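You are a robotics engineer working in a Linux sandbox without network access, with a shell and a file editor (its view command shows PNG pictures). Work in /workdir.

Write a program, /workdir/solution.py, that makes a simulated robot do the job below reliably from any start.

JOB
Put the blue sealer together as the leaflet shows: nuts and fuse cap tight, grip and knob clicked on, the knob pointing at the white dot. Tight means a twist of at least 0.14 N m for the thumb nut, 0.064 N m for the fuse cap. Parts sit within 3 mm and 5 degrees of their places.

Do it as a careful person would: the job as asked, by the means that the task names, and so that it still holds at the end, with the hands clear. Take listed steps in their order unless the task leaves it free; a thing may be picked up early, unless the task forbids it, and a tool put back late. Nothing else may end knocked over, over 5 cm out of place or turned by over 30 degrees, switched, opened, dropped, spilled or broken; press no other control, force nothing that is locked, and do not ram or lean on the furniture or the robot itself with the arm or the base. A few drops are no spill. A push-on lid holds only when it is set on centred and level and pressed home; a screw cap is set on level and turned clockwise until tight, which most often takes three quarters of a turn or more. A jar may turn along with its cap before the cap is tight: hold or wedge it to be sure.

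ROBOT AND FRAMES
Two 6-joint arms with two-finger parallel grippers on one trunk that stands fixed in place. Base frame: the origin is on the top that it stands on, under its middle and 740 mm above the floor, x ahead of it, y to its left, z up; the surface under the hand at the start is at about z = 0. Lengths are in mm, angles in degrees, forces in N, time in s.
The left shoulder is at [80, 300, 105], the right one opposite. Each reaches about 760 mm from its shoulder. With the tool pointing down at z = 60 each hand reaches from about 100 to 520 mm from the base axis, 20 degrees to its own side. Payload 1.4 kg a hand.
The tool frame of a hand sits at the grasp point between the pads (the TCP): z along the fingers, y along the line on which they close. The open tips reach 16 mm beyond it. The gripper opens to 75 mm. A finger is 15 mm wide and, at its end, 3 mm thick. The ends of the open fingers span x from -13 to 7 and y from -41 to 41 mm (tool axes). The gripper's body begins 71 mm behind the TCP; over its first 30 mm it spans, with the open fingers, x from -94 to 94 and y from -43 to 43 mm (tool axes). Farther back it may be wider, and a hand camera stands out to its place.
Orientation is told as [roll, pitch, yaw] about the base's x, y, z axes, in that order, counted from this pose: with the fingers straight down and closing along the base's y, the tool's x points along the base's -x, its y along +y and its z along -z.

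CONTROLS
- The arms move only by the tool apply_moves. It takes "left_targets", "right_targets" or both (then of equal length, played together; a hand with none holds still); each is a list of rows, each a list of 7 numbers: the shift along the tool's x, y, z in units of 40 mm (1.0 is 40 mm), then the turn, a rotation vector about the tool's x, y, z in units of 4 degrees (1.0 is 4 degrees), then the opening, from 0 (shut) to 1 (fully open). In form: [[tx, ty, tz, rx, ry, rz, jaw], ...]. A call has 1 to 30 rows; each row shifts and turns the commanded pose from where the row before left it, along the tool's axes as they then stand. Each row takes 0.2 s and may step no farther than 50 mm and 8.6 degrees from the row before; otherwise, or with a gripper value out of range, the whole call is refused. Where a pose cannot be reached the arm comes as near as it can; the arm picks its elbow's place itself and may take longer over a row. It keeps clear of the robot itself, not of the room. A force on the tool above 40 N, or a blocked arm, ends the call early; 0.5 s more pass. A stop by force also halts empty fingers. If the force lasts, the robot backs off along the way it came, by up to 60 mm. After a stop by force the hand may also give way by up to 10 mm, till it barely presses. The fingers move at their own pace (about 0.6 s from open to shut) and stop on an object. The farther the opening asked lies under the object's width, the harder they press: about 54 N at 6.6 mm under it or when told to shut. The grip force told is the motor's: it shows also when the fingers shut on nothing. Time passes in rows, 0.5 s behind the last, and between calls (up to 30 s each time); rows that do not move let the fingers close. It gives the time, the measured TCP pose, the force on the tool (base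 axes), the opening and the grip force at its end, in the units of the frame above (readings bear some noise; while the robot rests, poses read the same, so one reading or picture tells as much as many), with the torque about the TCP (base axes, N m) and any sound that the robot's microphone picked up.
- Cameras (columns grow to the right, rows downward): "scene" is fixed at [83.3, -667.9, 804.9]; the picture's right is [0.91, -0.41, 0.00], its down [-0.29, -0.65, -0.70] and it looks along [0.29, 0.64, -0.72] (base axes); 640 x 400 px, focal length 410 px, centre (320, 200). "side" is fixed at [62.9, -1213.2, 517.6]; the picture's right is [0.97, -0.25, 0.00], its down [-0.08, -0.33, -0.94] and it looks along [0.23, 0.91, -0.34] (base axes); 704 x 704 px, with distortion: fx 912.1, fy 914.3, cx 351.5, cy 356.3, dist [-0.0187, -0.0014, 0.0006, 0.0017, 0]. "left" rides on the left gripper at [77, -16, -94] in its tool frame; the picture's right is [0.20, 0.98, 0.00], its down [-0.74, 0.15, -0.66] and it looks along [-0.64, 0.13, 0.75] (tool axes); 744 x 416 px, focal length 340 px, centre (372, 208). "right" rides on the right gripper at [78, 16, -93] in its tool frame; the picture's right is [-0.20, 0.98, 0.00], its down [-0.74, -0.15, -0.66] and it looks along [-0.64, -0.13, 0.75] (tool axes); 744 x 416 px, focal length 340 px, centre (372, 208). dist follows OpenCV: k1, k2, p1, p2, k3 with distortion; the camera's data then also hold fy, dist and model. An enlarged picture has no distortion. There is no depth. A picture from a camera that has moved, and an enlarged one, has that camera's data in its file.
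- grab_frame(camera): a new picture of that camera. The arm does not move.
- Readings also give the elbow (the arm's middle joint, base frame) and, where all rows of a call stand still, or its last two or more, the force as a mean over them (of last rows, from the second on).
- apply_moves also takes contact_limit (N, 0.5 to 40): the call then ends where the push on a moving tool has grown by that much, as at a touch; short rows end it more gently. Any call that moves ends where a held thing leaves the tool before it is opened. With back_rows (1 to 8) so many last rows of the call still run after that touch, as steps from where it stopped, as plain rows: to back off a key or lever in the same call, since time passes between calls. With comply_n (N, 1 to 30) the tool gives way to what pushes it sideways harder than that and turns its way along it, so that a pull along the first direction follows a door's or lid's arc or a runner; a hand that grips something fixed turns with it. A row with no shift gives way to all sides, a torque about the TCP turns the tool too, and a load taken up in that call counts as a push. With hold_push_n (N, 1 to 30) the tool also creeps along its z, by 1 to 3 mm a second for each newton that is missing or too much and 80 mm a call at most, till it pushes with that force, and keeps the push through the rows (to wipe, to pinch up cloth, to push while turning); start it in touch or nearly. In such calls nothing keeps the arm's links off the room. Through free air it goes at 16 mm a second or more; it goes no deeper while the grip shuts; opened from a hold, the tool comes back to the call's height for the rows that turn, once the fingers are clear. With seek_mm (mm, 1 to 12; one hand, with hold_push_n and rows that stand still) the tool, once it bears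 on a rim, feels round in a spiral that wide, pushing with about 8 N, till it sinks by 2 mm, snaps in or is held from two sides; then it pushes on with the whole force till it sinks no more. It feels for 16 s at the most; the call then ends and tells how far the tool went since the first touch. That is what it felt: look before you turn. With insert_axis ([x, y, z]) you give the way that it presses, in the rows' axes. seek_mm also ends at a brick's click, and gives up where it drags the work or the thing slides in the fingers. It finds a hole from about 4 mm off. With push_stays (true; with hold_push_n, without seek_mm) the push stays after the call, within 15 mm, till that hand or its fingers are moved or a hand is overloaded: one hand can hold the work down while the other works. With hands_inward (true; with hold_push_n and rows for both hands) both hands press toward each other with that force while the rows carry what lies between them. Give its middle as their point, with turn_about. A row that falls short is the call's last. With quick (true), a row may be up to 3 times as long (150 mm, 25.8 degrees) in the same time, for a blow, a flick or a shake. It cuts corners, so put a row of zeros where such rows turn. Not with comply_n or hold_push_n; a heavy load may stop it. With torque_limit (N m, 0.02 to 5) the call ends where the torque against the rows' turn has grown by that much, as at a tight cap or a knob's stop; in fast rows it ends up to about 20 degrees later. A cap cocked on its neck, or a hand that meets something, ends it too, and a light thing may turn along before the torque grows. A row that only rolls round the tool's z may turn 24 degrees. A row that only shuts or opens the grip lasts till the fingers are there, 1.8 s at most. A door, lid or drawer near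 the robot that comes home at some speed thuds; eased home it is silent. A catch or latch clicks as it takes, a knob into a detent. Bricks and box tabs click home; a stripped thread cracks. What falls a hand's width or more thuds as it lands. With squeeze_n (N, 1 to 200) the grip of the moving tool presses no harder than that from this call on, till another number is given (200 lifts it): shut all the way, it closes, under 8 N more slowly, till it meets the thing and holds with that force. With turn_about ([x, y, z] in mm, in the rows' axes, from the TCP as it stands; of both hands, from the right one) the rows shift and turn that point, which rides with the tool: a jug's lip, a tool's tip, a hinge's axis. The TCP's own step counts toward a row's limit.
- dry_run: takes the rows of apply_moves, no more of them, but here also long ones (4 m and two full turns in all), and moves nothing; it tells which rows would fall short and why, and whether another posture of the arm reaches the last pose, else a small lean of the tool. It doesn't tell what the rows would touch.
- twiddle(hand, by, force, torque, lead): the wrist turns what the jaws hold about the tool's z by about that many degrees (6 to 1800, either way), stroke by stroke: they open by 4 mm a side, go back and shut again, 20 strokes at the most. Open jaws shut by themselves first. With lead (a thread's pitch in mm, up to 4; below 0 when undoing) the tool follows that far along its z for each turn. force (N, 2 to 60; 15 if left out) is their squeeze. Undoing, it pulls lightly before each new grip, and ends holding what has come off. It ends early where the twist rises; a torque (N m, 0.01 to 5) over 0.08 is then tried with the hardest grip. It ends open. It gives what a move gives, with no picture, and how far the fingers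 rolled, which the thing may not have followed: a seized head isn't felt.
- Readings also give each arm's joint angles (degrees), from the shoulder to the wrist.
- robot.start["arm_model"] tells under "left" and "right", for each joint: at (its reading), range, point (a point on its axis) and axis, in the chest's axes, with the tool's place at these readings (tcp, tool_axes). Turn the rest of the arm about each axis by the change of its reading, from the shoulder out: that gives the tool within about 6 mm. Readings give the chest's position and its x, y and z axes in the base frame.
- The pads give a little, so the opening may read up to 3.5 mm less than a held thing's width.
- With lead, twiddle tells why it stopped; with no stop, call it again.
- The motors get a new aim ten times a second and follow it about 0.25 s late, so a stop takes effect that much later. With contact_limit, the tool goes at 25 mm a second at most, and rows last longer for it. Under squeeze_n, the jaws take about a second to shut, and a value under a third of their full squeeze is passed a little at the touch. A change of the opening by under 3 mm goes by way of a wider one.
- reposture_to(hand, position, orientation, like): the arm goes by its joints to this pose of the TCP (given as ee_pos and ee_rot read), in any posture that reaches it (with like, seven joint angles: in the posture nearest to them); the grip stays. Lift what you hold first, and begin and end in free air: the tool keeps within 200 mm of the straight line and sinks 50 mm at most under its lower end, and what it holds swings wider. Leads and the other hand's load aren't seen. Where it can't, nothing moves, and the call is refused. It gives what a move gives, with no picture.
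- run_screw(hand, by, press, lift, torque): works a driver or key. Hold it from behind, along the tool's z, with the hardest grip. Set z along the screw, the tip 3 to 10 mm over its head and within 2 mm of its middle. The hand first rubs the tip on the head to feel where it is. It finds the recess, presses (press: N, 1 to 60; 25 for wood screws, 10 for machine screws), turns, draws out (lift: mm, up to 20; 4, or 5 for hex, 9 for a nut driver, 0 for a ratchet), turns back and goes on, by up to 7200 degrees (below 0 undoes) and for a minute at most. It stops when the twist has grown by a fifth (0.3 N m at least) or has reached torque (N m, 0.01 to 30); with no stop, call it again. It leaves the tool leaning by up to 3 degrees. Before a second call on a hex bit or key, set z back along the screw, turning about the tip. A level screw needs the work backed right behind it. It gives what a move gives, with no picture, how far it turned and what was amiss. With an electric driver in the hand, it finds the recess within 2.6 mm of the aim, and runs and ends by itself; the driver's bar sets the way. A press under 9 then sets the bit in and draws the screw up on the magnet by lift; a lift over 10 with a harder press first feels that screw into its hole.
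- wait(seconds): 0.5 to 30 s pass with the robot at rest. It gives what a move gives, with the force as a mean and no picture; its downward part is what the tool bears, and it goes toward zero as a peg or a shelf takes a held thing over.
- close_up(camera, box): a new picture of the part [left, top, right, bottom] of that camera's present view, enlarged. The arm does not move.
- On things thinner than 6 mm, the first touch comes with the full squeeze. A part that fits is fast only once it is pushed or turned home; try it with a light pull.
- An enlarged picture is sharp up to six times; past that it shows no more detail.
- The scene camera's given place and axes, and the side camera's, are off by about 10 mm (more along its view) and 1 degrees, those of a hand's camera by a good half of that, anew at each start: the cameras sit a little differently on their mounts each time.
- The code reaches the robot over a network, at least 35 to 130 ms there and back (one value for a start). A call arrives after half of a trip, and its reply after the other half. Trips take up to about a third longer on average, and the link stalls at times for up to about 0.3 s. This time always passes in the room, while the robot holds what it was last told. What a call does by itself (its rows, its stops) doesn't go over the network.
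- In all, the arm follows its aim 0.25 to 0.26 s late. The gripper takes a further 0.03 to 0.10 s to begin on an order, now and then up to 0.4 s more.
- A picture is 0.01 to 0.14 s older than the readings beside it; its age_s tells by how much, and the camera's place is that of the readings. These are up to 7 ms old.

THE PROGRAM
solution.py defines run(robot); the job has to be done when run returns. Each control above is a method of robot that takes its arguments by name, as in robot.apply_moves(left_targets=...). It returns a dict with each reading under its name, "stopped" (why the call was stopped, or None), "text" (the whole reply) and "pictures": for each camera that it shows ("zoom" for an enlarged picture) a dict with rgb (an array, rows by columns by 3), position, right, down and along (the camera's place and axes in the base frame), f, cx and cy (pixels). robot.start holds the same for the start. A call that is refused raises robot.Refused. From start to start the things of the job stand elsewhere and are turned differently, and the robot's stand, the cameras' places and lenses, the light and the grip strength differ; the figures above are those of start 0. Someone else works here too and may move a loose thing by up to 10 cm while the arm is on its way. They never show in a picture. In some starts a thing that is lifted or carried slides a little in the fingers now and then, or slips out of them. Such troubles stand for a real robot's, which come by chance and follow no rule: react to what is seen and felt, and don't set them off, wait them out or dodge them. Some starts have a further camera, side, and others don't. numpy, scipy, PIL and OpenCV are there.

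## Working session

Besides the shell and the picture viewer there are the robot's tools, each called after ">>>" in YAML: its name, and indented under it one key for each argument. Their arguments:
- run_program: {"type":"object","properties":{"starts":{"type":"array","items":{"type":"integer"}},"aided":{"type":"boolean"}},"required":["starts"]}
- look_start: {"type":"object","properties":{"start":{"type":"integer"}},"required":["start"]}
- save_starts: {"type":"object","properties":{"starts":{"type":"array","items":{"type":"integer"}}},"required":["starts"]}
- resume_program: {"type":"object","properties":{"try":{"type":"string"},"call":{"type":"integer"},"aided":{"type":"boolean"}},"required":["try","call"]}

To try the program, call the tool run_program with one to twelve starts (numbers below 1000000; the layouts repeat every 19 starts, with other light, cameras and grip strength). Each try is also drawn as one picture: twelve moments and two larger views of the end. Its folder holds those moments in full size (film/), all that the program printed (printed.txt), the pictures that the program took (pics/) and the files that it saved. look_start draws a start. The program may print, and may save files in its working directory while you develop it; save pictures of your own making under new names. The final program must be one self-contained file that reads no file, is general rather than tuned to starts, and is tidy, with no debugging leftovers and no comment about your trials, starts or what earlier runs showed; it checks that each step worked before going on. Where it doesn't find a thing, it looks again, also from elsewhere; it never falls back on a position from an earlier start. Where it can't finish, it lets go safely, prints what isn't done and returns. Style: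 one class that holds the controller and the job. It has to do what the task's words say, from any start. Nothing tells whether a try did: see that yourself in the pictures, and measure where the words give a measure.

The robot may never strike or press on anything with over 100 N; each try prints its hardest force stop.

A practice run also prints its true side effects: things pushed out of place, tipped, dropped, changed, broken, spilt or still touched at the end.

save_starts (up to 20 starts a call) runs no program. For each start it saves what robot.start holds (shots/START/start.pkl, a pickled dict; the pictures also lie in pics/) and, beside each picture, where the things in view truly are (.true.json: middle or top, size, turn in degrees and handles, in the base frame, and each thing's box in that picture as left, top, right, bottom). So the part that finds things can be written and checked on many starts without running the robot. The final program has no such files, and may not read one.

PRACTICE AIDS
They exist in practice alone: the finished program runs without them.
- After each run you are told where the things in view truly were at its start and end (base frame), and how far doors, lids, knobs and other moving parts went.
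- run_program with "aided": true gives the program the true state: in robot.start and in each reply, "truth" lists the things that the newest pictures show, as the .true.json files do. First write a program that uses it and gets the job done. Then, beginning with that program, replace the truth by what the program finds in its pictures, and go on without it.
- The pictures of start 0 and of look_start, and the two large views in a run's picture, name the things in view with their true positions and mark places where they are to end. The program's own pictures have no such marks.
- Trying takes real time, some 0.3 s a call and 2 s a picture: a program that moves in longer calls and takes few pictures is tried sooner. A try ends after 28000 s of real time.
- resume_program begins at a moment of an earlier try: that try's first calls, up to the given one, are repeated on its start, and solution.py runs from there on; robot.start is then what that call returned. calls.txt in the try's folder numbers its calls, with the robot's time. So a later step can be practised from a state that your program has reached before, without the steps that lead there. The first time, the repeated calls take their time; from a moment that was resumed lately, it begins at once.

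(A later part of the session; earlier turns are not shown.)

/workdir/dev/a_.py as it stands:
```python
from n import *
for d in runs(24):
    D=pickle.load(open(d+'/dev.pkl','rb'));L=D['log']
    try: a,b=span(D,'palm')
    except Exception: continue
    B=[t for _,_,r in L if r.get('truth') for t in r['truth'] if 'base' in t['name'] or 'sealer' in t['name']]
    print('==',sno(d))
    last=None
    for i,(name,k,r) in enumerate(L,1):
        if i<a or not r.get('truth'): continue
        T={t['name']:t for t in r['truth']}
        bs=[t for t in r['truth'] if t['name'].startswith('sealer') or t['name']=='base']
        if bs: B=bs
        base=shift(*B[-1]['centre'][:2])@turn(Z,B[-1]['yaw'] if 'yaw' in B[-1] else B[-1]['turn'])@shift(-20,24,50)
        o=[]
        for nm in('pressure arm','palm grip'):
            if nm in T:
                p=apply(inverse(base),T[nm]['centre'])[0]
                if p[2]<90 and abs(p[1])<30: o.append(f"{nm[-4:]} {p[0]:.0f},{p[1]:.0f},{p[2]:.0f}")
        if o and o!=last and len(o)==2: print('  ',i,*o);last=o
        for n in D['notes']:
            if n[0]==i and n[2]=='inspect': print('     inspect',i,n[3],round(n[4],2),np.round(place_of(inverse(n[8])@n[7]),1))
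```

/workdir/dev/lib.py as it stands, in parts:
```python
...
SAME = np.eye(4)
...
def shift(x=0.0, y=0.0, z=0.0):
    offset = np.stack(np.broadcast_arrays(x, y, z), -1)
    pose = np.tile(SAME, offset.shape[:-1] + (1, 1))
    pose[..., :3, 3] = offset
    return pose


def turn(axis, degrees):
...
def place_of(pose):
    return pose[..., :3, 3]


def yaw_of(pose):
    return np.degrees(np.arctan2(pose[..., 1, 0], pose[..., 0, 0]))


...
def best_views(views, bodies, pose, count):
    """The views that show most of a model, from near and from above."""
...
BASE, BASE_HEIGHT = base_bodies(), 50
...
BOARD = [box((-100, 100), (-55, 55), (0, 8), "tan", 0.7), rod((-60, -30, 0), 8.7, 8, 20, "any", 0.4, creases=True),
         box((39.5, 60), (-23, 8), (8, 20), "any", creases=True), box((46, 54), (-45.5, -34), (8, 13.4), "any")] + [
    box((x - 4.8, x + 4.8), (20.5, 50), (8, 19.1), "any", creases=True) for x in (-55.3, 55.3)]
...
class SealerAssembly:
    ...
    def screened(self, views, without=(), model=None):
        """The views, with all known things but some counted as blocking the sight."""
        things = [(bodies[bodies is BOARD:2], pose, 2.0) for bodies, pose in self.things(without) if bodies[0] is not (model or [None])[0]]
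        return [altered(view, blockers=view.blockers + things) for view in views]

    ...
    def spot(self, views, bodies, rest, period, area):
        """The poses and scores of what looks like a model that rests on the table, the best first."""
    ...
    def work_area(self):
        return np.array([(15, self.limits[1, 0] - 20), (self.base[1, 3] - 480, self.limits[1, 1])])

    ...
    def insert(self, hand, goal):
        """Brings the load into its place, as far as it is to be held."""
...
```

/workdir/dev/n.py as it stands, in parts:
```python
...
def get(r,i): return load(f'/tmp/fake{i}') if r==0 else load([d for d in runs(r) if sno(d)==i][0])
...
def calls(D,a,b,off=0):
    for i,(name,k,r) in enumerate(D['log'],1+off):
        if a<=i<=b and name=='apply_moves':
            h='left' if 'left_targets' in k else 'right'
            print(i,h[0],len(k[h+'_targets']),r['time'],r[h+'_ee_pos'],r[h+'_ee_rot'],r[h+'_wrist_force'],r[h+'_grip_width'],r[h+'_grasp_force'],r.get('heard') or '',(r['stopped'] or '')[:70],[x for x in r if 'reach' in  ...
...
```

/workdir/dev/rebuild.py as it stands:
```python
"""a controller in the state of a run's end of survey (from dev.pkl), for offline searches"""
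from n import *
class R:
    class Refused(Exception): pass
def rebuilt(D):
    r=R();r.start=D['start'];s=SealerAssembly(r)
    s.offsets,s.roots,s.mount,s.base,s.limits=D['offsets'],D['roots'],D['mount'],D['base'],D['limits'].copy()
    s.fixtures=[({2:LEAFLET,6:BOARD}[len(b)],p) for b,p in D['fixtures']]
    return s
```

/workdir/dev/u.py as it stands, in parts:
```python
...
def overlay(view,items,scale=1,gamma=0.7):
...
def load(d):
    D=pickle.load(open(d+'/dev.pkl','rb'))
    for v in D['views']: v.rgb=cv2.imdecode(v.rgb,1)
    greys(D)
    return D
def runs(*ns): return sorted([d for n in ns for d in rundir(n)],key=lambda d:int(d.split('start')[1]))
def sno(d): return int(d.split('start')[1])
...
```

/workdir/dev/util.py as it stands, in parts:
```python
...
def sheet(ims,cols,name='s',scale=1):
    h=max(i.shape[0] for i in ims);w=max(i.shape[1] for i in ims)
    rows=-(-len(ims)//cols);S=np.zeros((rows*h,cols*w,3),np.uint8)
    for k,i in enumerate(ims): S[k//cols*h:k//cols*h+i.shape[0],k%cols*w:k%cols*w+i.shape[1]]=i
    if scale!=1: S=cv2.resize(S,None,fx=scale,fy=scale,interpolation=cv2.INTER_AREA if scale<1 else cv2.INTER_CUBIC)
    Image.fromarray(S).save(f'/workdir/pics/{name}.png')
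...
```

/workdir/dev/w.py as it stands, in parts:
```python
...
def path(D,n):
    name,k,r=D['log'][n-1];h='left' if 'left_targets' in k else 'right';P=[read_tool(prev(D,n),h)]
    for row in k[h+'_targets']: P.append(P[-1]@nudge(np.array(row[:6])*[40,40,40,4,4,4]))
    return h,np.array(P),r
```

```bash
cd /workdir/dev; export OMP_NUM_THREADS=1; python a_.py 2>&1 | tail -n +121 | head -60; python n.py 24 51 1293 1400 | cut -c1-150; python - <<'E'
import sys;sys.path.insert(0,'/workdir/dev')
from n import *
D=get(24,51);calls(D,1296,1312)
print();D=get(24,44);calls(D,1636,1660)
E
```

```text
   1301  arm 13,1,41 grip -108,1,67
   1302  arm 13,0,40 grip -108,0,66
   1305  arm 13,-1,41 grip -108,-2,67
   1308  arm 13,-2,40 grip -108,-4,66
     inspect 1315 palm grip 0.87 [-106.9   -2.8   52.8]
     inspect 1322 pressure arm 0.46 [12.   1.1 15.3]
     inspect 1330 palm grip 0.82 [-107.8   -3.    52.9]
== 54
     inspect 1254 pressure arm 0.77 [13.3 -0.6 16.4]
     inspect 1430 pressure arm 0.78 [12.   5.3 16.3]
     inspect 1464 pressure arm 0.9 [12.6  5.4 15.9]
     inspect 1499 pressure arm 0.77 [12.9  6.3 16.6]
   1554  arm 12,0,40 grip -109,-1,66
     inspect 1560 palm grip 0.8 [-109.    -0.    52.6]
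== 55
     inspect 1405 pressure arm 0.7 [13.2  0.2 16.6]
   1429  arm 13,0,40 grip -111,-2,80
   1430  arm 13,0,40 grip -110,1,81
   1431  arm 13,0,40 grip -111,-0,80
   1436  arm 13,0,40 grip -110,1,79
   1437  arm 13,0,40 grip -110,-1,80
   1442  arm 13,0,40 grip -110,-1,79
   1443  arm 13,0,40 grip -109,-1,80
   1448  arm 13,1,40 grip -110,2,75
   1451  arm 13,1,40 grip -111,2,75
   1453  arm 12,2,40 grip -111,2,75
   1459  arm 12,2,40 grip -112,1,77
   1460  arm 12,2,40 grip -110,-0,79
   1461  arm 12,2,40 grip -110,2,76
   1462  arm 12,2,40 grip -109,-3,78
   1463  arm 12,2,40 grip -109,-3,80
   1464  arm 12,2,40 grip -109,-2,75
   1465  arm 12,2,40 grip -109,1,78
   1466  arm 12,2,40 grip -108,1,79
   1467  arm 12,3,40 grip -108,1,76
   1468  arm 12,2,40 grip -111,-1,77
   1469  arm 12,2,40 grip -111,-1,79
   1470  arm 12,3,40 grip -112,-0,76
   1471  arm 12,2,40 grip -109,-3,78
   1472  arm 12,2,40 grip -106,-3,79
   1473  arm 12,2,40 grip -106,-2,78
   1474  arm 12,2,40 grip -107,-2,78
   1475  arm 12,2,40 grip -106,-3,79
   1476  arm 12,3,40 grip -107,-2,75
   1477  arm 12,3,40 grip -110,1,77
   1478  arm 12,3,40 grip -110,2,78
   1479  arm 12,3,40 grip -110,4,75
   1480  arm 12,3,40 grip -111,-3,76
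   1481  arm 12,3,40 grip -110,-4,77
   1482  arm 12,3,40 grip -109,-4,79
   1483  arm 12,3,40 grip -109,-4,78
   1484  arm 12,3,40 grip -109,-3,75
   1485  arm 12,3,40 grip -107,0,79
   1486  arm 12,3,40 grip -106,1,80
   1487  arm 12,3,40 grip -106,2,76
   1488  arm 12,3,40 grip -112,-0,78
   1489  arm 12,3,40 grip -112,-0,79
   1490  arm 12,3,40 grip -112,1,75
   1491  arm 12,3,40 grip -109,-5,78
   1492  arm 12,3,40 grip -107,-4,79
    miss [0.6 2. ] [ 1.5  1.4  0.6  0.4 -0.4 -0.2]
1297 1773 press 5 [2.8 2.  4.6] [-2.8  0.9  1.2 -0.  -1.2  0.2] snap
    miss [-1.3  2.7] [ 2.5  1.1 -1.3 -0.2 -0.5 -0.3]
    miss [-1.5  2.1] [ 1.8  1.  -1.5 -0.2 -0.4 -0.2]
    miss [-1.2  0.4] [-0.   0.4 -1.2 -0.2 -0.5  0.1]
1315 1784 inspect palm grip 0.87 [ 1.6 -2.8 -0.1 -0.2 -0.4  0.1] [0.67, 0.86]
1315 1784 setback Setback('the palm grip does not sit right')
1322 1794 inspect pressure arm 0.46 [-1.   1.1 -1.6  0.5  0.1  1. ] [0.04, 0.41]
1330 1804 inspect palm grip 0.82 [ 1.6 -1.7  1.4  0.3  0.8  0.6] [0.93, 0.56]
1334 1810 rub hinge pin left 0.83 0.98 [-1.2 -2.7  0.6 -0.6  0.3 -0.2]
   arr | 0.8
1337 1817 rubbed [ 0.8  9.8 -0.2  2.2  0.2 -0.2] [-3.6  1.5 -0.1]
1339 1820 done palm grip True
1296 l 1 1771.9 [386.4, 259.2, 130.2] [1.6, 1.0, -15.2] [1.2, 0.4, 1.1] 37.9 56.1   
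1297 l 2 1772.9 [388.3, 259.6, 128.0] [1.6, 0.2, -15.4] [2.8, 2.0, 4.6] 37.9 55.9 snap  
1298 l 2 1773.9 [388.3, 259.8, 128.2] [1.5, 0.2, -15.4] [-0.3, 1.5, 0.5] 37.9 56.2   
1299 l 3 1775.1 [387.8, 259.6, 128.8] [1.4, 0.8, -15.5] [-2.0, 0.7, -0.8] 37.9 55.9   
1302 l 4 1776.8 [387.2, 259.2, 129.3] [1.5, 0.8, -15.4] [1.6, 0.7, 0.6] 37.9 55.9   
1305 l 4 1778.7 [385.2, 258.9, 129.8] [1.6, 0.8, -15.1] [1.6, 0.3, -0.1] 37.9 55.8   
1308 l 1 1780.4 [381.4, 258.5, 130.4] [1.8, 1.6, -15.1] [0.1, -1.0, -0.1] 46.9 0.0   
1309 l 5 1782.0 [381.4, 258.6, 144.3] [1.8, 1.3, -15.1] [-1.7, 0.0, -0.4] 46.9 0.1   
1310 l 3 1783.3 [382.9, 259.2, 171.2] [2.3, -3.6, -15.0] [-1.1, 0.8, -1.1] 46.9 0.0   
1311 l 1 1784.3 [383.0, 258.8, 171.4] [2.4, -3.6, -15.0] [-1.0, 0.1, -0.7] 75.2 0.2   

1636 l 2 2241.3 [426.5, 136.8, 119.2] [0.0, -23.2, -27.1] [-2.5, 1.3, 14.0] 38.1 57.7   
1637 l 2 2242.2 [427.9, 137.7, 118.8] [0.2, -23.9, -27.0] [-1.9, 2.0, 14.3] 38.1 58.3   
1638 l 2 2243.2 [428.4, 137.3, 118.2] [0.2, -24.4, -27.0] [-3.6, 2.5, 15.8] 38.1 58.0   
1639 l 2 2244.2 [429.6, 137.0, 116.9] [0.3, -25.0, -27.0] [-4.8, 2.5, 16.7] 37.7 57.8 snap  
1640 l 3 2245.3 [430.0, 137.5, 117.6] [0.2, -25.4, -26.9] [-1.8, 0.1, 0.8] 37.8 58.0   
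1641 l 7 2247.3 [425.6, 136.1, 125.1] [-0.6, -20.7, -26.5] [-1.4, 0.2, -2.2] 37.8 57.6   
1644 l 5 2249.2 [424.2, 138.4, 124.4] [-0.8, -20.6, -26.4] [1.3, -1.9, -1.0] 37.8 57.8   
1647 l 5 2251.1 [424.3, 138.9, 124.4] [-0.7, -20.6, -26.4] [1.2, -2.6, -0.6] 37.8 58.4   
1650 l 5 2253.0 [424.4, 139.0, 124.1] [-0.7, -20.6, -26.5] [-0.1, -2.3, -1.8] 37.8 57.7   
1653 l 6 2255.1 [424.2, 139.2, 123.7] [-0.8, -20.5, -26.5] [1.6, -2.5, -1.2] 37.8 57.8   
1656 l 6 2257.2 [424.1, 139.3, 123.7] [-0.8, -20.5, -26.6] [1.4, -2.6, -1.2] 37.8 58.1   
1659 l 1 2258.5 [422.9, 143.2, 123.3] [-0.3, -19.9, -26.4] [0.5, -0.6, -0.2] 47.1 0.1   
1660 l 5 2260.0 [417.6, 146.1, 132.7] [-0.3, -19.6, -26.4] [-0.2, -0.8, -1.3] 46.7 0.0   
```

```bash
cd /workdir/dev; export OMP_NUM_THREADS=1; cat > a_.py <<'E'
from n import *
ims=[]
for d in runs(24):
    D=pickle.load(open(d+'/dev.pkl','rb'));V={v.n:v for v in D['views']}
    for n in D['notes']:
        if n[2]=='base' and len(n)>4 and n[3]<0.42:
            print(sno(d),n[0],round(n[3],2),n[4]); 
            if len(ims)<10: ims+=[overlay(V[n[5]+k],[(BASE,n[6])],1) for k in (0,1)]
    sc=[n[3] for n in D['notes'] if n[2]=='base' and len(n)>4]; print(sno(d),len(sc),np.percentile(sc,[1,5,50]).round(2).tolist())
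sheet(ims,2,'s',0.8)
E
python a_.py
```

```text
38 527 0.29 [ 1.9 -0.1  0.   0.  -0.   0.3]Traceback (most recent call last):
  File "/workdir/dev/a_.py", line 8, in <module>
    if len(ims)<10: ims+=[overlay(V[n[5]+k],[(BASE,n[6])],1) for k in (0,1)]
                          ~~~~~~~^^^^^^^^^^^^^^^^^^^^^^^^^^^
  File "/workdir/dev/u.py", line 17, in overlay
    g,s,_=match(trace(o,3),pose,0.8)
                ~~~~~^^^^^
  File "/workdir/dev/lib.py", line 334, in trace
    colour = sum(np.split(sample(edges.view.rgb, np.vstack([lines + k * beside for k in (-1.2, 0, 1.2)])), 3)) / 3
                          ~~~~~~^^^^^^^^^^^^^^^^^^^^^^^^^^^^^^^^^^^^^^^^^^^^^^^^^^^^^^^^^^^^^^^^^^^^^^^^^
  File "/workdir/dev/lib.py", line 308, in sample
    return cv2.remap(np.float32(image), pixels[..., 0], pixels[..., 1], cv2.INTER_LINEAR, borderMode=cv2.BORDER_REPLICATE)
           ~~~~~~~~~^^^^^^^^^^^^^^^^^^^^^^^^^^^^^^^^^^^^^^^^^^^^^^^^^^^^^^^^^^^^^^^^^^^^^^^^^^^^^^^^^^^^^^^^^^^^^^^^^^^^^^
cv2.error: OpenCV(4.12.0) /io/opencv/modules/imgproc/src/imgwarp.cpp:1713: error: (-215:Assertion failed) dst.cols < SHRT_MAX && dst.rows < SHRT_MAX && src.cols < SHRT_MAX && src.rows < SHRT_MAX in function 'remap'
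```

View /workdir/pics/s.png

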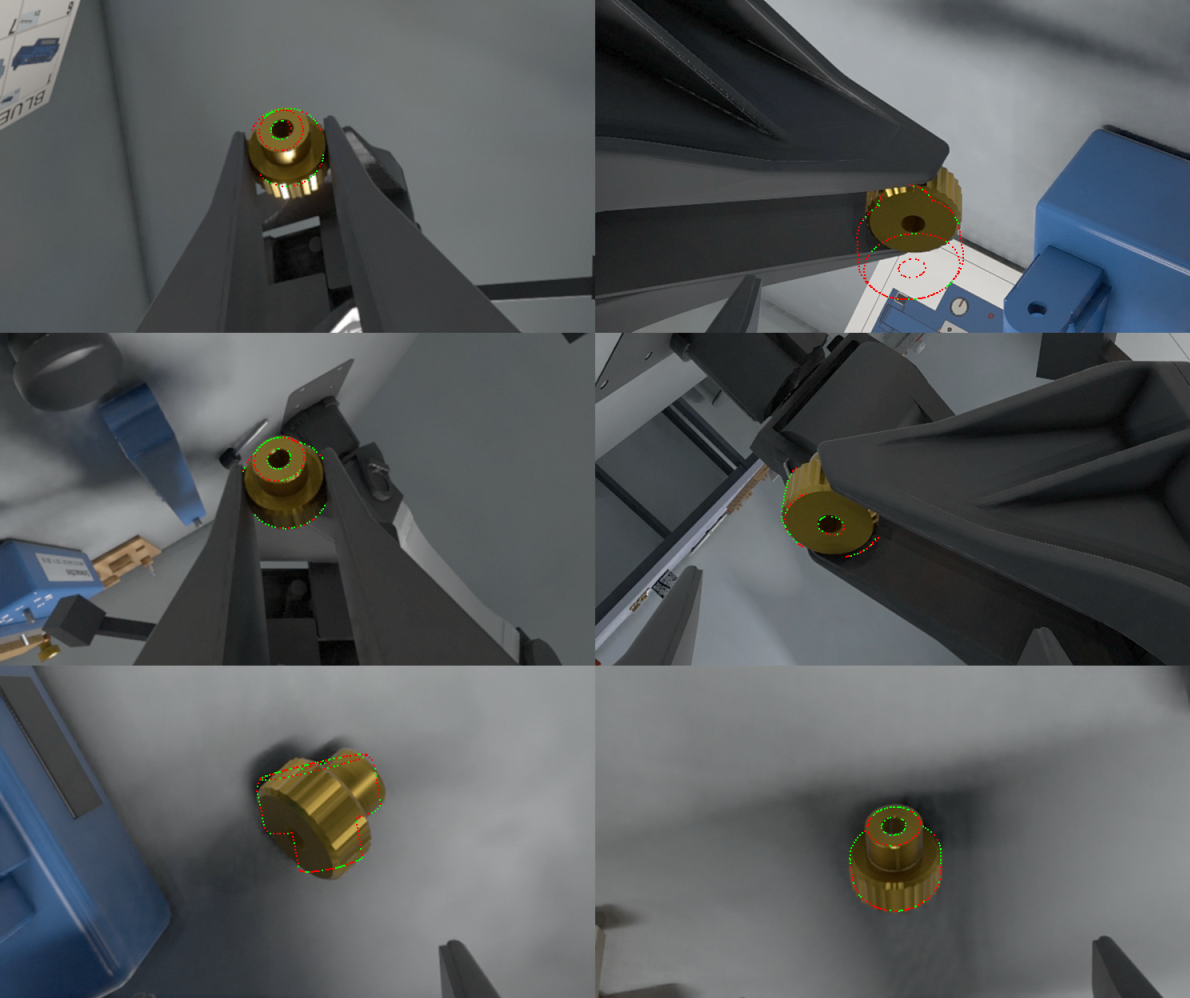

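```bash
cd /workdir/dev; export OMP_NUM_THREADS=1; cat u.py | head -40; cat > a_.py <<'E'
from n import *
ims=[]
for d in runs(24):
    D=pickle.load(open(d+'/dev.pkl','rb'));V={v.n:v for v in D['views']}
    for n in D['notes']:
        if n[2]=='base' and len(n)>4 and n[3]<0.4:
            print(sno(d),n[0],round(n[3],2),n[4]); 
            if len(ims)<10:
                for k in (0,1):
                    v=V[n[5]+k]
                    if v.rgb.ndim==1: v.rgb=cv2.imdecode(v.rgb,1)
                    ims+=[overlay(v,[(BASE,n[6])],1)]
    sc=[n[3] for n in D['notes'] if n[2]=='base' and len(n)>4]; print(sno(d),len(sc),np.percentile(sc or [0],[1,5,50]).round(2).tolist())
sheet(ims,2,'s',0.7)
E
python a_.py
```

```text
import glob,pickle,sys,time,json
import numpy as np,cv2
from PIL import Image
from lib import *
from util import last,run as rundir,pics,sheet
np.set_printoptions(precision=2,suppress=True,linewidth=170)
def read_joints(r,h): return joints_for(ROOTS[h],read_tool(r,h))
def campose(p):
    u,_,v=np.linalg.svd(np.array([p['right'],p['down'],p['along']]).T)
    M=shift(*p['position']);M[:3,:3]=u@v;return M
def overlay(view,items,scale=1,gamma=0.7):
    im=(255*(view.rgb/255)**gamma).astype(np.uint8)
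    if scale!=1: im=cv2.resize(im,None,fx=scale,fy=scale,interpolation=cv2.INTER_CUBIC)
    for bodies,pose in items:
        o=outline(view,bodies,pose)
        if not len(o.points): continue
        g,s,_=match(trace(o,3),pose,0.8)
        for p,w in zip(o.pixels,s):
            q=((p+.5)*scale-.5).round().astype(int)
            im[q[1]:q[1]+2,q[0]:q[0]+2]=(0,255,0) if w>.5 else (255,0,0)
    return im
def start(i): return pickle.load(open(f'/workdir/shots/{i}/start.pkl','rb'))
from scipy.spatial import cKDTree
def calibrate(make,par,free,groups,reach=(5,3,2.5),slack=(20,20,20,10,10,10),prior=2.0,show=True):
    """groups: list of [views,pose,guess]; make(par,key) with key=view.key (same within group unless split)"""
    par0=dict(par)
    for rc in reach:
        cache={}
        def models(key):
            if key not in cache: cache[key]=[make(par,key)]+[make({**par,k:par[k]+0.1},key) for k in free]
            return cache[key]
        H=np.eye(len(free))/prior**2;b=np.array([par0[k]-par[k] for k in free])/prior**2;sc=[];keep=[]
        for g in groups:
            rows=[]
            for v in g[0]:
                model,*alts=models(getattr(v,'key',None))
                o=outline(v,model,g[1])
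                if not len(o.points): continue
                gap,sure,ch=match(trace(o,int(rc*1.5+1)),g[1],rc/2.5);J=np.zeros((len(gap),len(free)));eye=place_of(inverse(g[1])@v.camera)
                for k,alt in enumerate(alts):
38 527 0.29 [ 1.9 -0.1  0.   0.  -0.   0.3]
38 238 [0.79, 0.82, 0.91]
39 210 [0.83, 0.86, 0.93]
40 912 0.33 [ 2.   1.6 -1.3 -0.  -0.1 -0.7]
40 193 [0.52, 0.85, 0.92]
41 201 [0.8, 0.83, 0.91]
43 878 0.26 [-12.5   2.6   6.3  -0.1   0.1  -2.3]
43 1049 0.16 [12.6  5.3  0.2 -0.2 -0.2  3.3]
43 1162 0.13 [ -3.  -11.6  -1.6  -0.    0.2  -2.7]
43 85 [0.15, 0.68, 0.89]
44 1702 0.0 [0. 0. 0. 0. 0. 0.]
44 217 [0.67, 0.76, 0.89]
46 200 [0.8, 0.81, 0.9]
50 199 [0.66, 0.82, 0.91]
51 207 [0.81, 0.83, 0.9]
54 1450 0.28 [ 1.3 -1.6 -0.3  0.  -0.1 -0.4]
54 1485 0.35 [ 1.2  0.7 -1.  -0.  -0.3 -0.7]
54 222 [0.7, 0.79, 0.91]
55 228 [0.77, 0.83, 0.91]
66 0 [0.0, 0.0, 0.0]
```

View /workdir/pics/s.png

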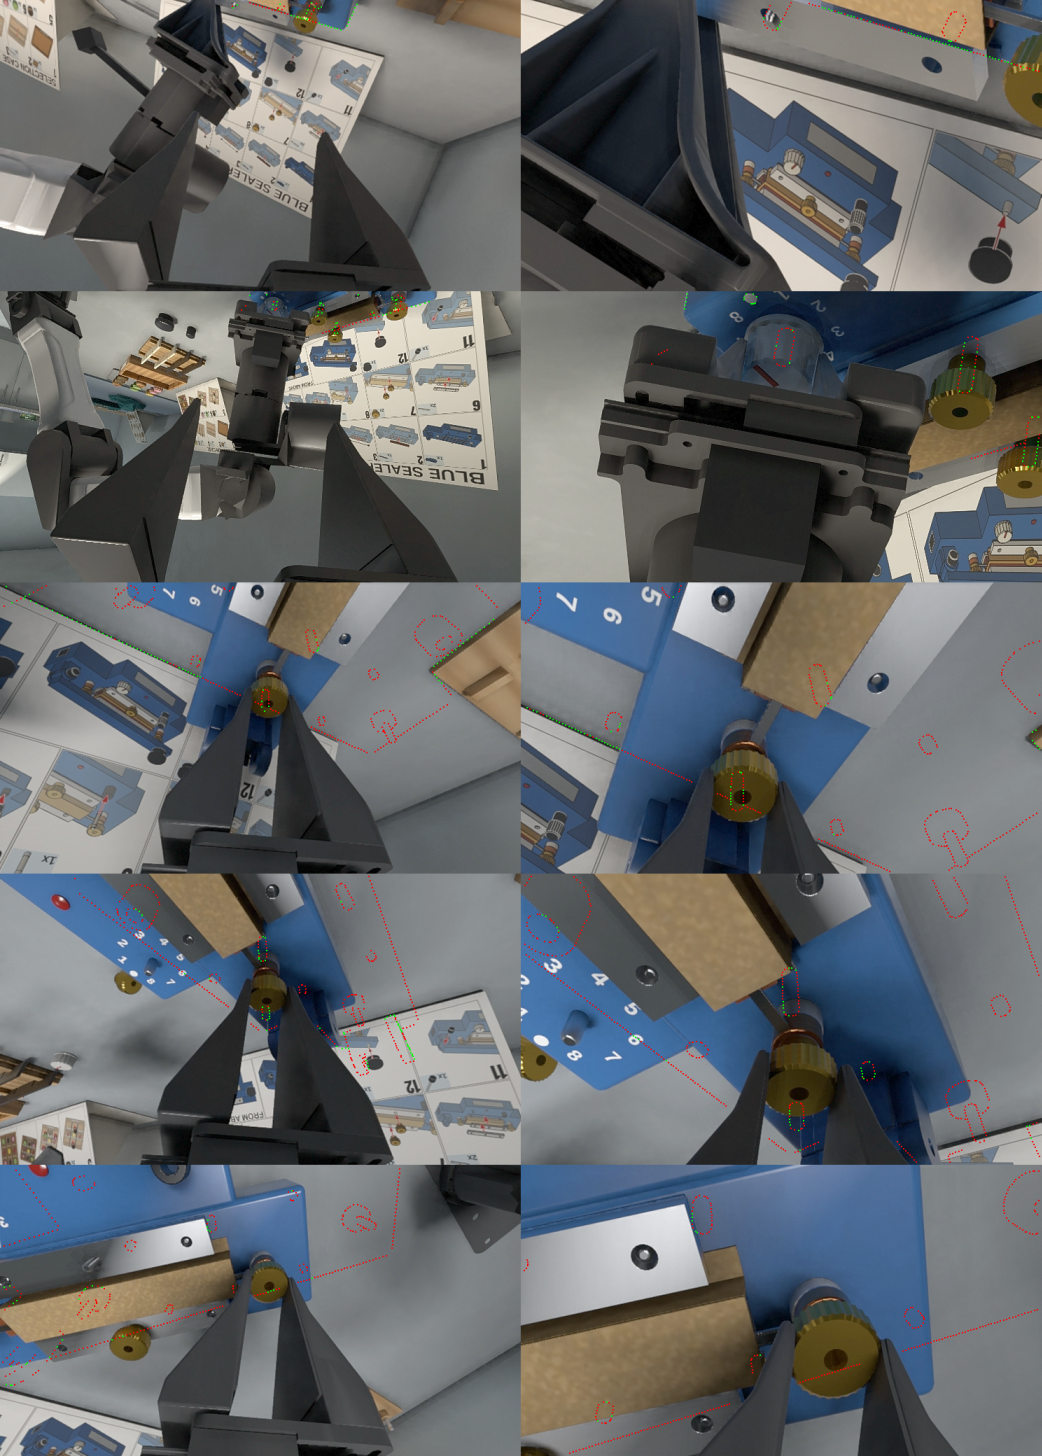

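```bash
cd /workdir/dev; export OMP_NUM_THREADS=1; python n.py 24 44 1000 1130 | grep -v "arr " | cut -c1-130 | head -50; echo ....; python n.py 24 44 1250 1400 | grep -v "arr \|miss \|load" | cut -c1-130 | head -50
```

```text
1003 1431 inspect thumb nut 0.91 [ 0.1 -0.1  0.2  0.1 -0.1  0. ] [0.92]
1003 1431 done thumb nut True
1080 1544 setback Setback('the fuse was not found')
1121 1622 examined fuse [0.48] [308.7 357.4  16.1] [-0. -0.  1.]
1121 1622 plan fuse left 1.49 True False 0.99 False
1123 1624 before fuse 0.48 [ 0.6 -0.6 -0.   0.3 -0.1 -0.3] 1123
1127 1632 gripped fuse 5.7 [ 0.6  0.4  0.5 -0.2  0.1  0.1]
....
1293 1796 inspect fuse cap 0.56 [ 0.9  1.3  0.6  1.3 -1.7  1.3] [0.27, 0.52]
1293 1796 strokes left 32 [4.4 4.4]
1298 1805 inspect fuse cap 0.51 [ 0.1 -0.1  1.6  0.1  0.   0. ] [0.27]
1306 1821 stroke 31 0.02 19.0 [-1.8 -0.5 14.8]
1310 1830 stroke 31 0.05 18.9 [-1.5 -1.5 15.7]
1314 1841 stroke 31 0.05 19.2 [-2.  -1.2 12.8]
1318 1848 stroke 3 -0.05 19.0 [-2.9 -1.3 14.5] ft hand): the torque grew by the amount 
1348 1877 tight [0.0, 0.07, 0.01, 0.01, 0.03, 0.06, 0.04, 0.07, 0.07, 0.04, 0.08, 0.09, 0.13, 0.08, 0.11, 0.09, 0.12, 0.09, 0.14, 
1354 1882 inspect fuse cap 0.33 [ 0.1  0.  -2.  -0.  -0.  -0. ] [0.24]
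1354 1882 setback Setback('the fuse cap is not down on its seat')
1362 1888 inspect fuse cap 0.55 [ 0.7  0.5  0.7  0.4 -1.9 -0.3] [0.22, 0.64]
1362 1888 strokes left 32 [4.7 4.7]
1367 1899 inspect fuse cap 0.5 [-0.  -0.1 -0.9  0.   0.  -0. ] [0.23]
1373 1908 stroke 1 -0.12 19.3 [-1.  -3.3 10.7] ft hand): the torque grew by the amount 
1388 1922 tight [0.0, 0.13, 0.09, 0.02, 0.08, 0.11, 0.11, 0.1, 0.12, 0.08, 0.1, 0.22, 0.27]
1394 1928 inspect fuse cap 0.62 [-0.1 -0.3  1.2 -0.  -0.1  0. ] [0.48]
1394 1928 done fuse cap True
1398 1934 examined pressure arm [0.79, 0.67] [156.7  33.2  22.6] [ 0. -0.  1.]
1398 1934 plan pressure arm right 2.54 True False 0.94 False
1400 1938 before pressure arm 0.47 [-0.5  0.2 -0.3  0.2 -0.1  0.1] 1400
```

```bash
cd /workdir/dev; export OMP_NUM_THREADS=1; cat > a_.py <<'E'
from rebuild import *
ims=[]
for d in runs(24):
    D=pickle.load(open(d+'/dev.pkl','rb'));s=rebuilt(D)
    views=[v for v in D['views'] if v.rgb.ndim==3 and v.n<90 and v.focal<400 and len(v.blockers)]
    T=[t for _,_,r in D['log'] for t in r.get('truth') or [] if 'board' in t['name'] or 'tray' in t['name']]
    fx=s.fixtures;s.fixtures=fx[:1];s.parts=[]
    b=s.spot(s.screened(views),BOARD,SAME,360,s.work_area())
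    print(sno(d),len(views),len(fx),T and (T[0]['centre'],T[0]['yaw']),[(place_of(p).round().tolist()[:2],round(float(yaw_of(p))),round(float(x),2)) for p,x in b[:3]])
    if sno(d)==44:
        p=shift(*T[0]['centre'][:2])@turn(Z,T[0]['yaw']);ims=[overlay(v,[(BOARD,b[0][0])]) for v in best_views(views,BOARD,p,4)]
sheet(ims,2,'s',0.8)
E
python a_.py
```

```text
38 0 2 [] []
39 0 2 [] []
40 0 2 ([361.0, 315.0, 12.0], -94.0) []
41 0 2 [] []
43 0 2 [] []
44 0 1 [] []Traceback (most recent call last):
  File "/workdir/dev/a_.py", line 11, in <module>
    p=shift(*T[0]['centre'][:2])@turn(Z,T[0]['yaw']);ims=[overlay(v,[(BOARD,b[0][0])]) for v in best_views(views,BOARD,p,4)]
             ~^^^
IndexError: list index out of range
```

View /workdir/pics/s.png

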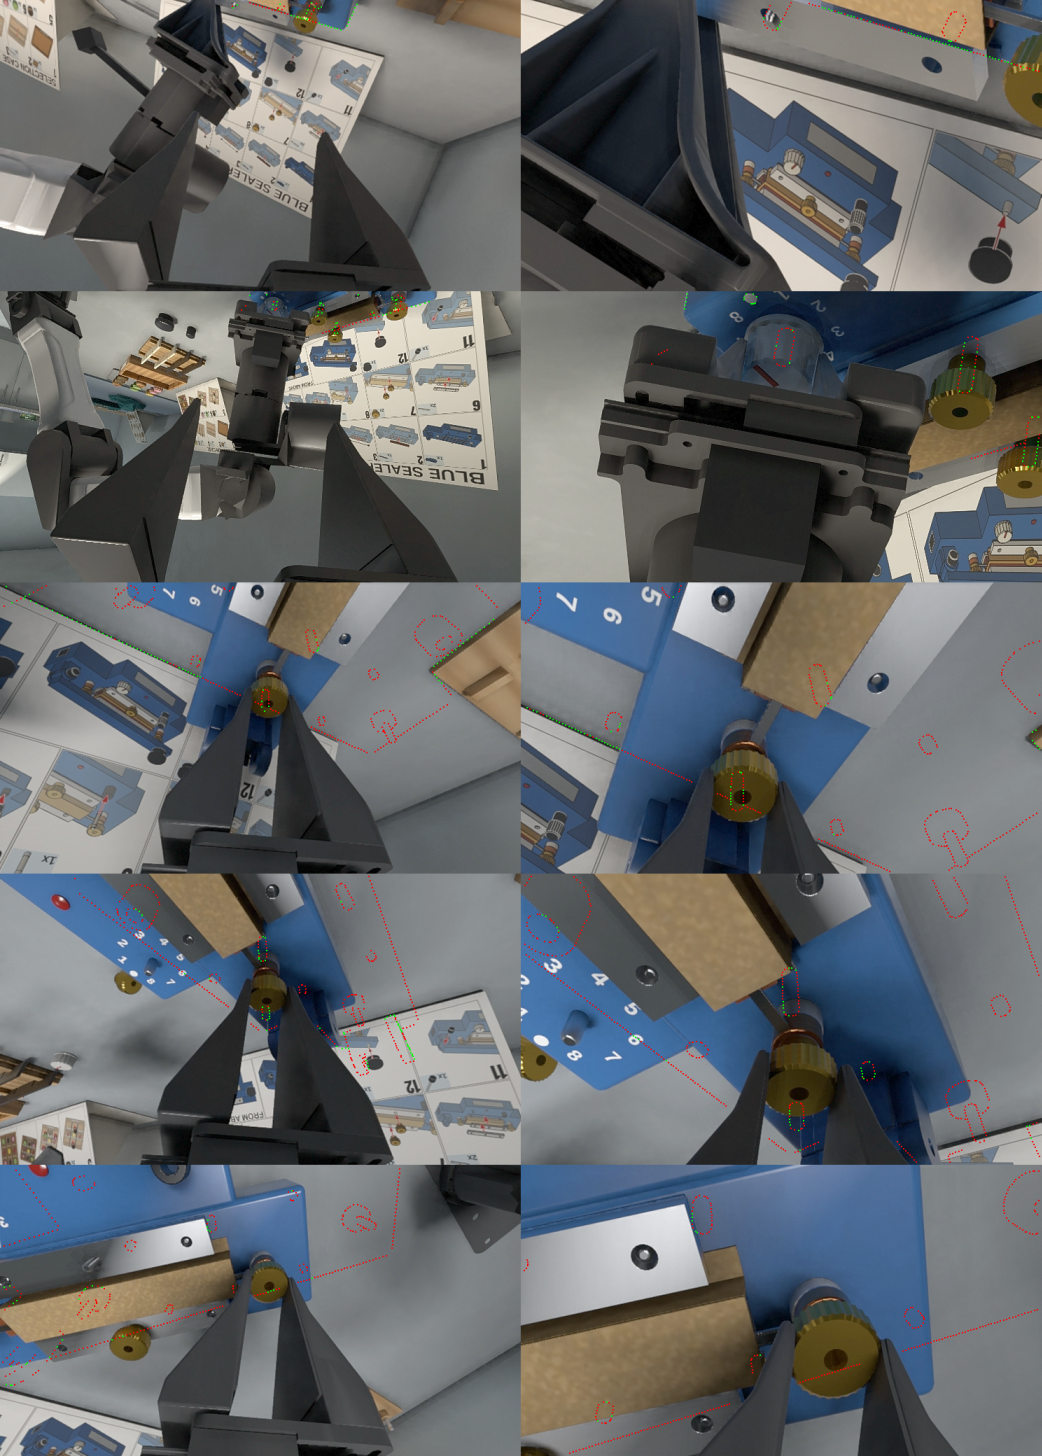

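```bash
cd /workdir/dev; export OMP_NUM_THREADS=1; cat >> rebuild.py <<'E'
def survey_views(D):
    end=min(n[0] for n in D['notes'] if n[2]=='examined')-2
    views=[v for v in D['views'] if v.n<end and v.focal<400 and len(v.blockers)]
    for v in views:
        if v.rgb.ndim==1: v.rgb=cv2.imdecode(v.rgb,1)
    return views
E
cat > a_.py <<'E'
from rebuild import *
ims=[]
for d in runs(24):
    D=pickle.load(open(d+'/dev.pkl','rb'));s=rebuilt(D);views=survey_views(D)
    fx=s.fixtures;s.fixtures=fx[:1];s.parts=[]
    b=s.spot(s.screened(views),BOARD,SAME,360,s.work_area())
    print(sno(d),len(views),len(fx),[(place_of(p).round().tolist()[:2],round(float(yaw_of(p))),round(float(x),2)) for p,x in b[:3]])
    if sno(d)==44:
        ims=[overlay(v,[(BOARD,b[0][0])]) for v in best_views(views,BOARD,shift(330,300)@turn(Z,90),4)]
sheet(ims,2,'s',0.7)
E
python a_.py
```

```text
38 20 2 [([341.0, 320.0], -90, 0.61), ([341.0, 321.0], 90, 0.42), ([344.0, 429.0], -91, 0.19)]
39 19 2 [([312.0, 417.0], -86, 0.63), ([312.0, 417.0], 94, 0.41), ([317.0, 353.0], -87, 0.21)]
40 17 2 [([364.0, 316.0], -94, 0.64), ([364.0, 317.0], 85, 0.37), ([315.0, 275.0], 175, 0.18)]
41 28 2 [([271.0, 618.0], -89, 0.62), ([271.0, 618.0], 91, 0.43), ([367.0, 571.0], 1, 0.23)]
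43 26 2 [([357.0, 507.0], -93, 0.63), ([357.0, 508.0], 87, 0.38), ([311.0, -252.0], -179, 0.3)]
44 28 1 [([322.0, 293.0], -100, 0.51), ([322.0, 293.0], 80, 0.33), ([310.0, -452.0], -179, 0.27)]
46 29 2 [([368.0, 509.0], -89, 0.58), ([368.0, 510.0], 91, 0.29), ([463.0, 516.0], 25, 0.19)]
50 29 2 [([329.0, 498.0], -78, 0.65), ([329.0, 499.0], 102, 0.38), ([478.0, 471.0], -91, 0.11)]
51 19 2 [([352.0, 400.0], -91, 0.52), ([352.0, 400.0], 89, 0.38), ([394.0, 352.0], -1, 0.21)]
54 20 2 [([329.0, 601.0], -75, 0.61), ([329.0, 602.0], 105, 0.39), ([385.0, 568.0], -164, 0.27)]
55 18 2 [([329.0, 413.0], -93, 0.56), ([329.0, 414.0], 87, 0.28), ([286.0, 460.0], -3, 0.15)]
66 45 2 [([300.0, 613.0], -87, 0.61), ([300.0, 613.0], 93, 0.35), ([297.0, 675.0], 93, 0.22)]
```

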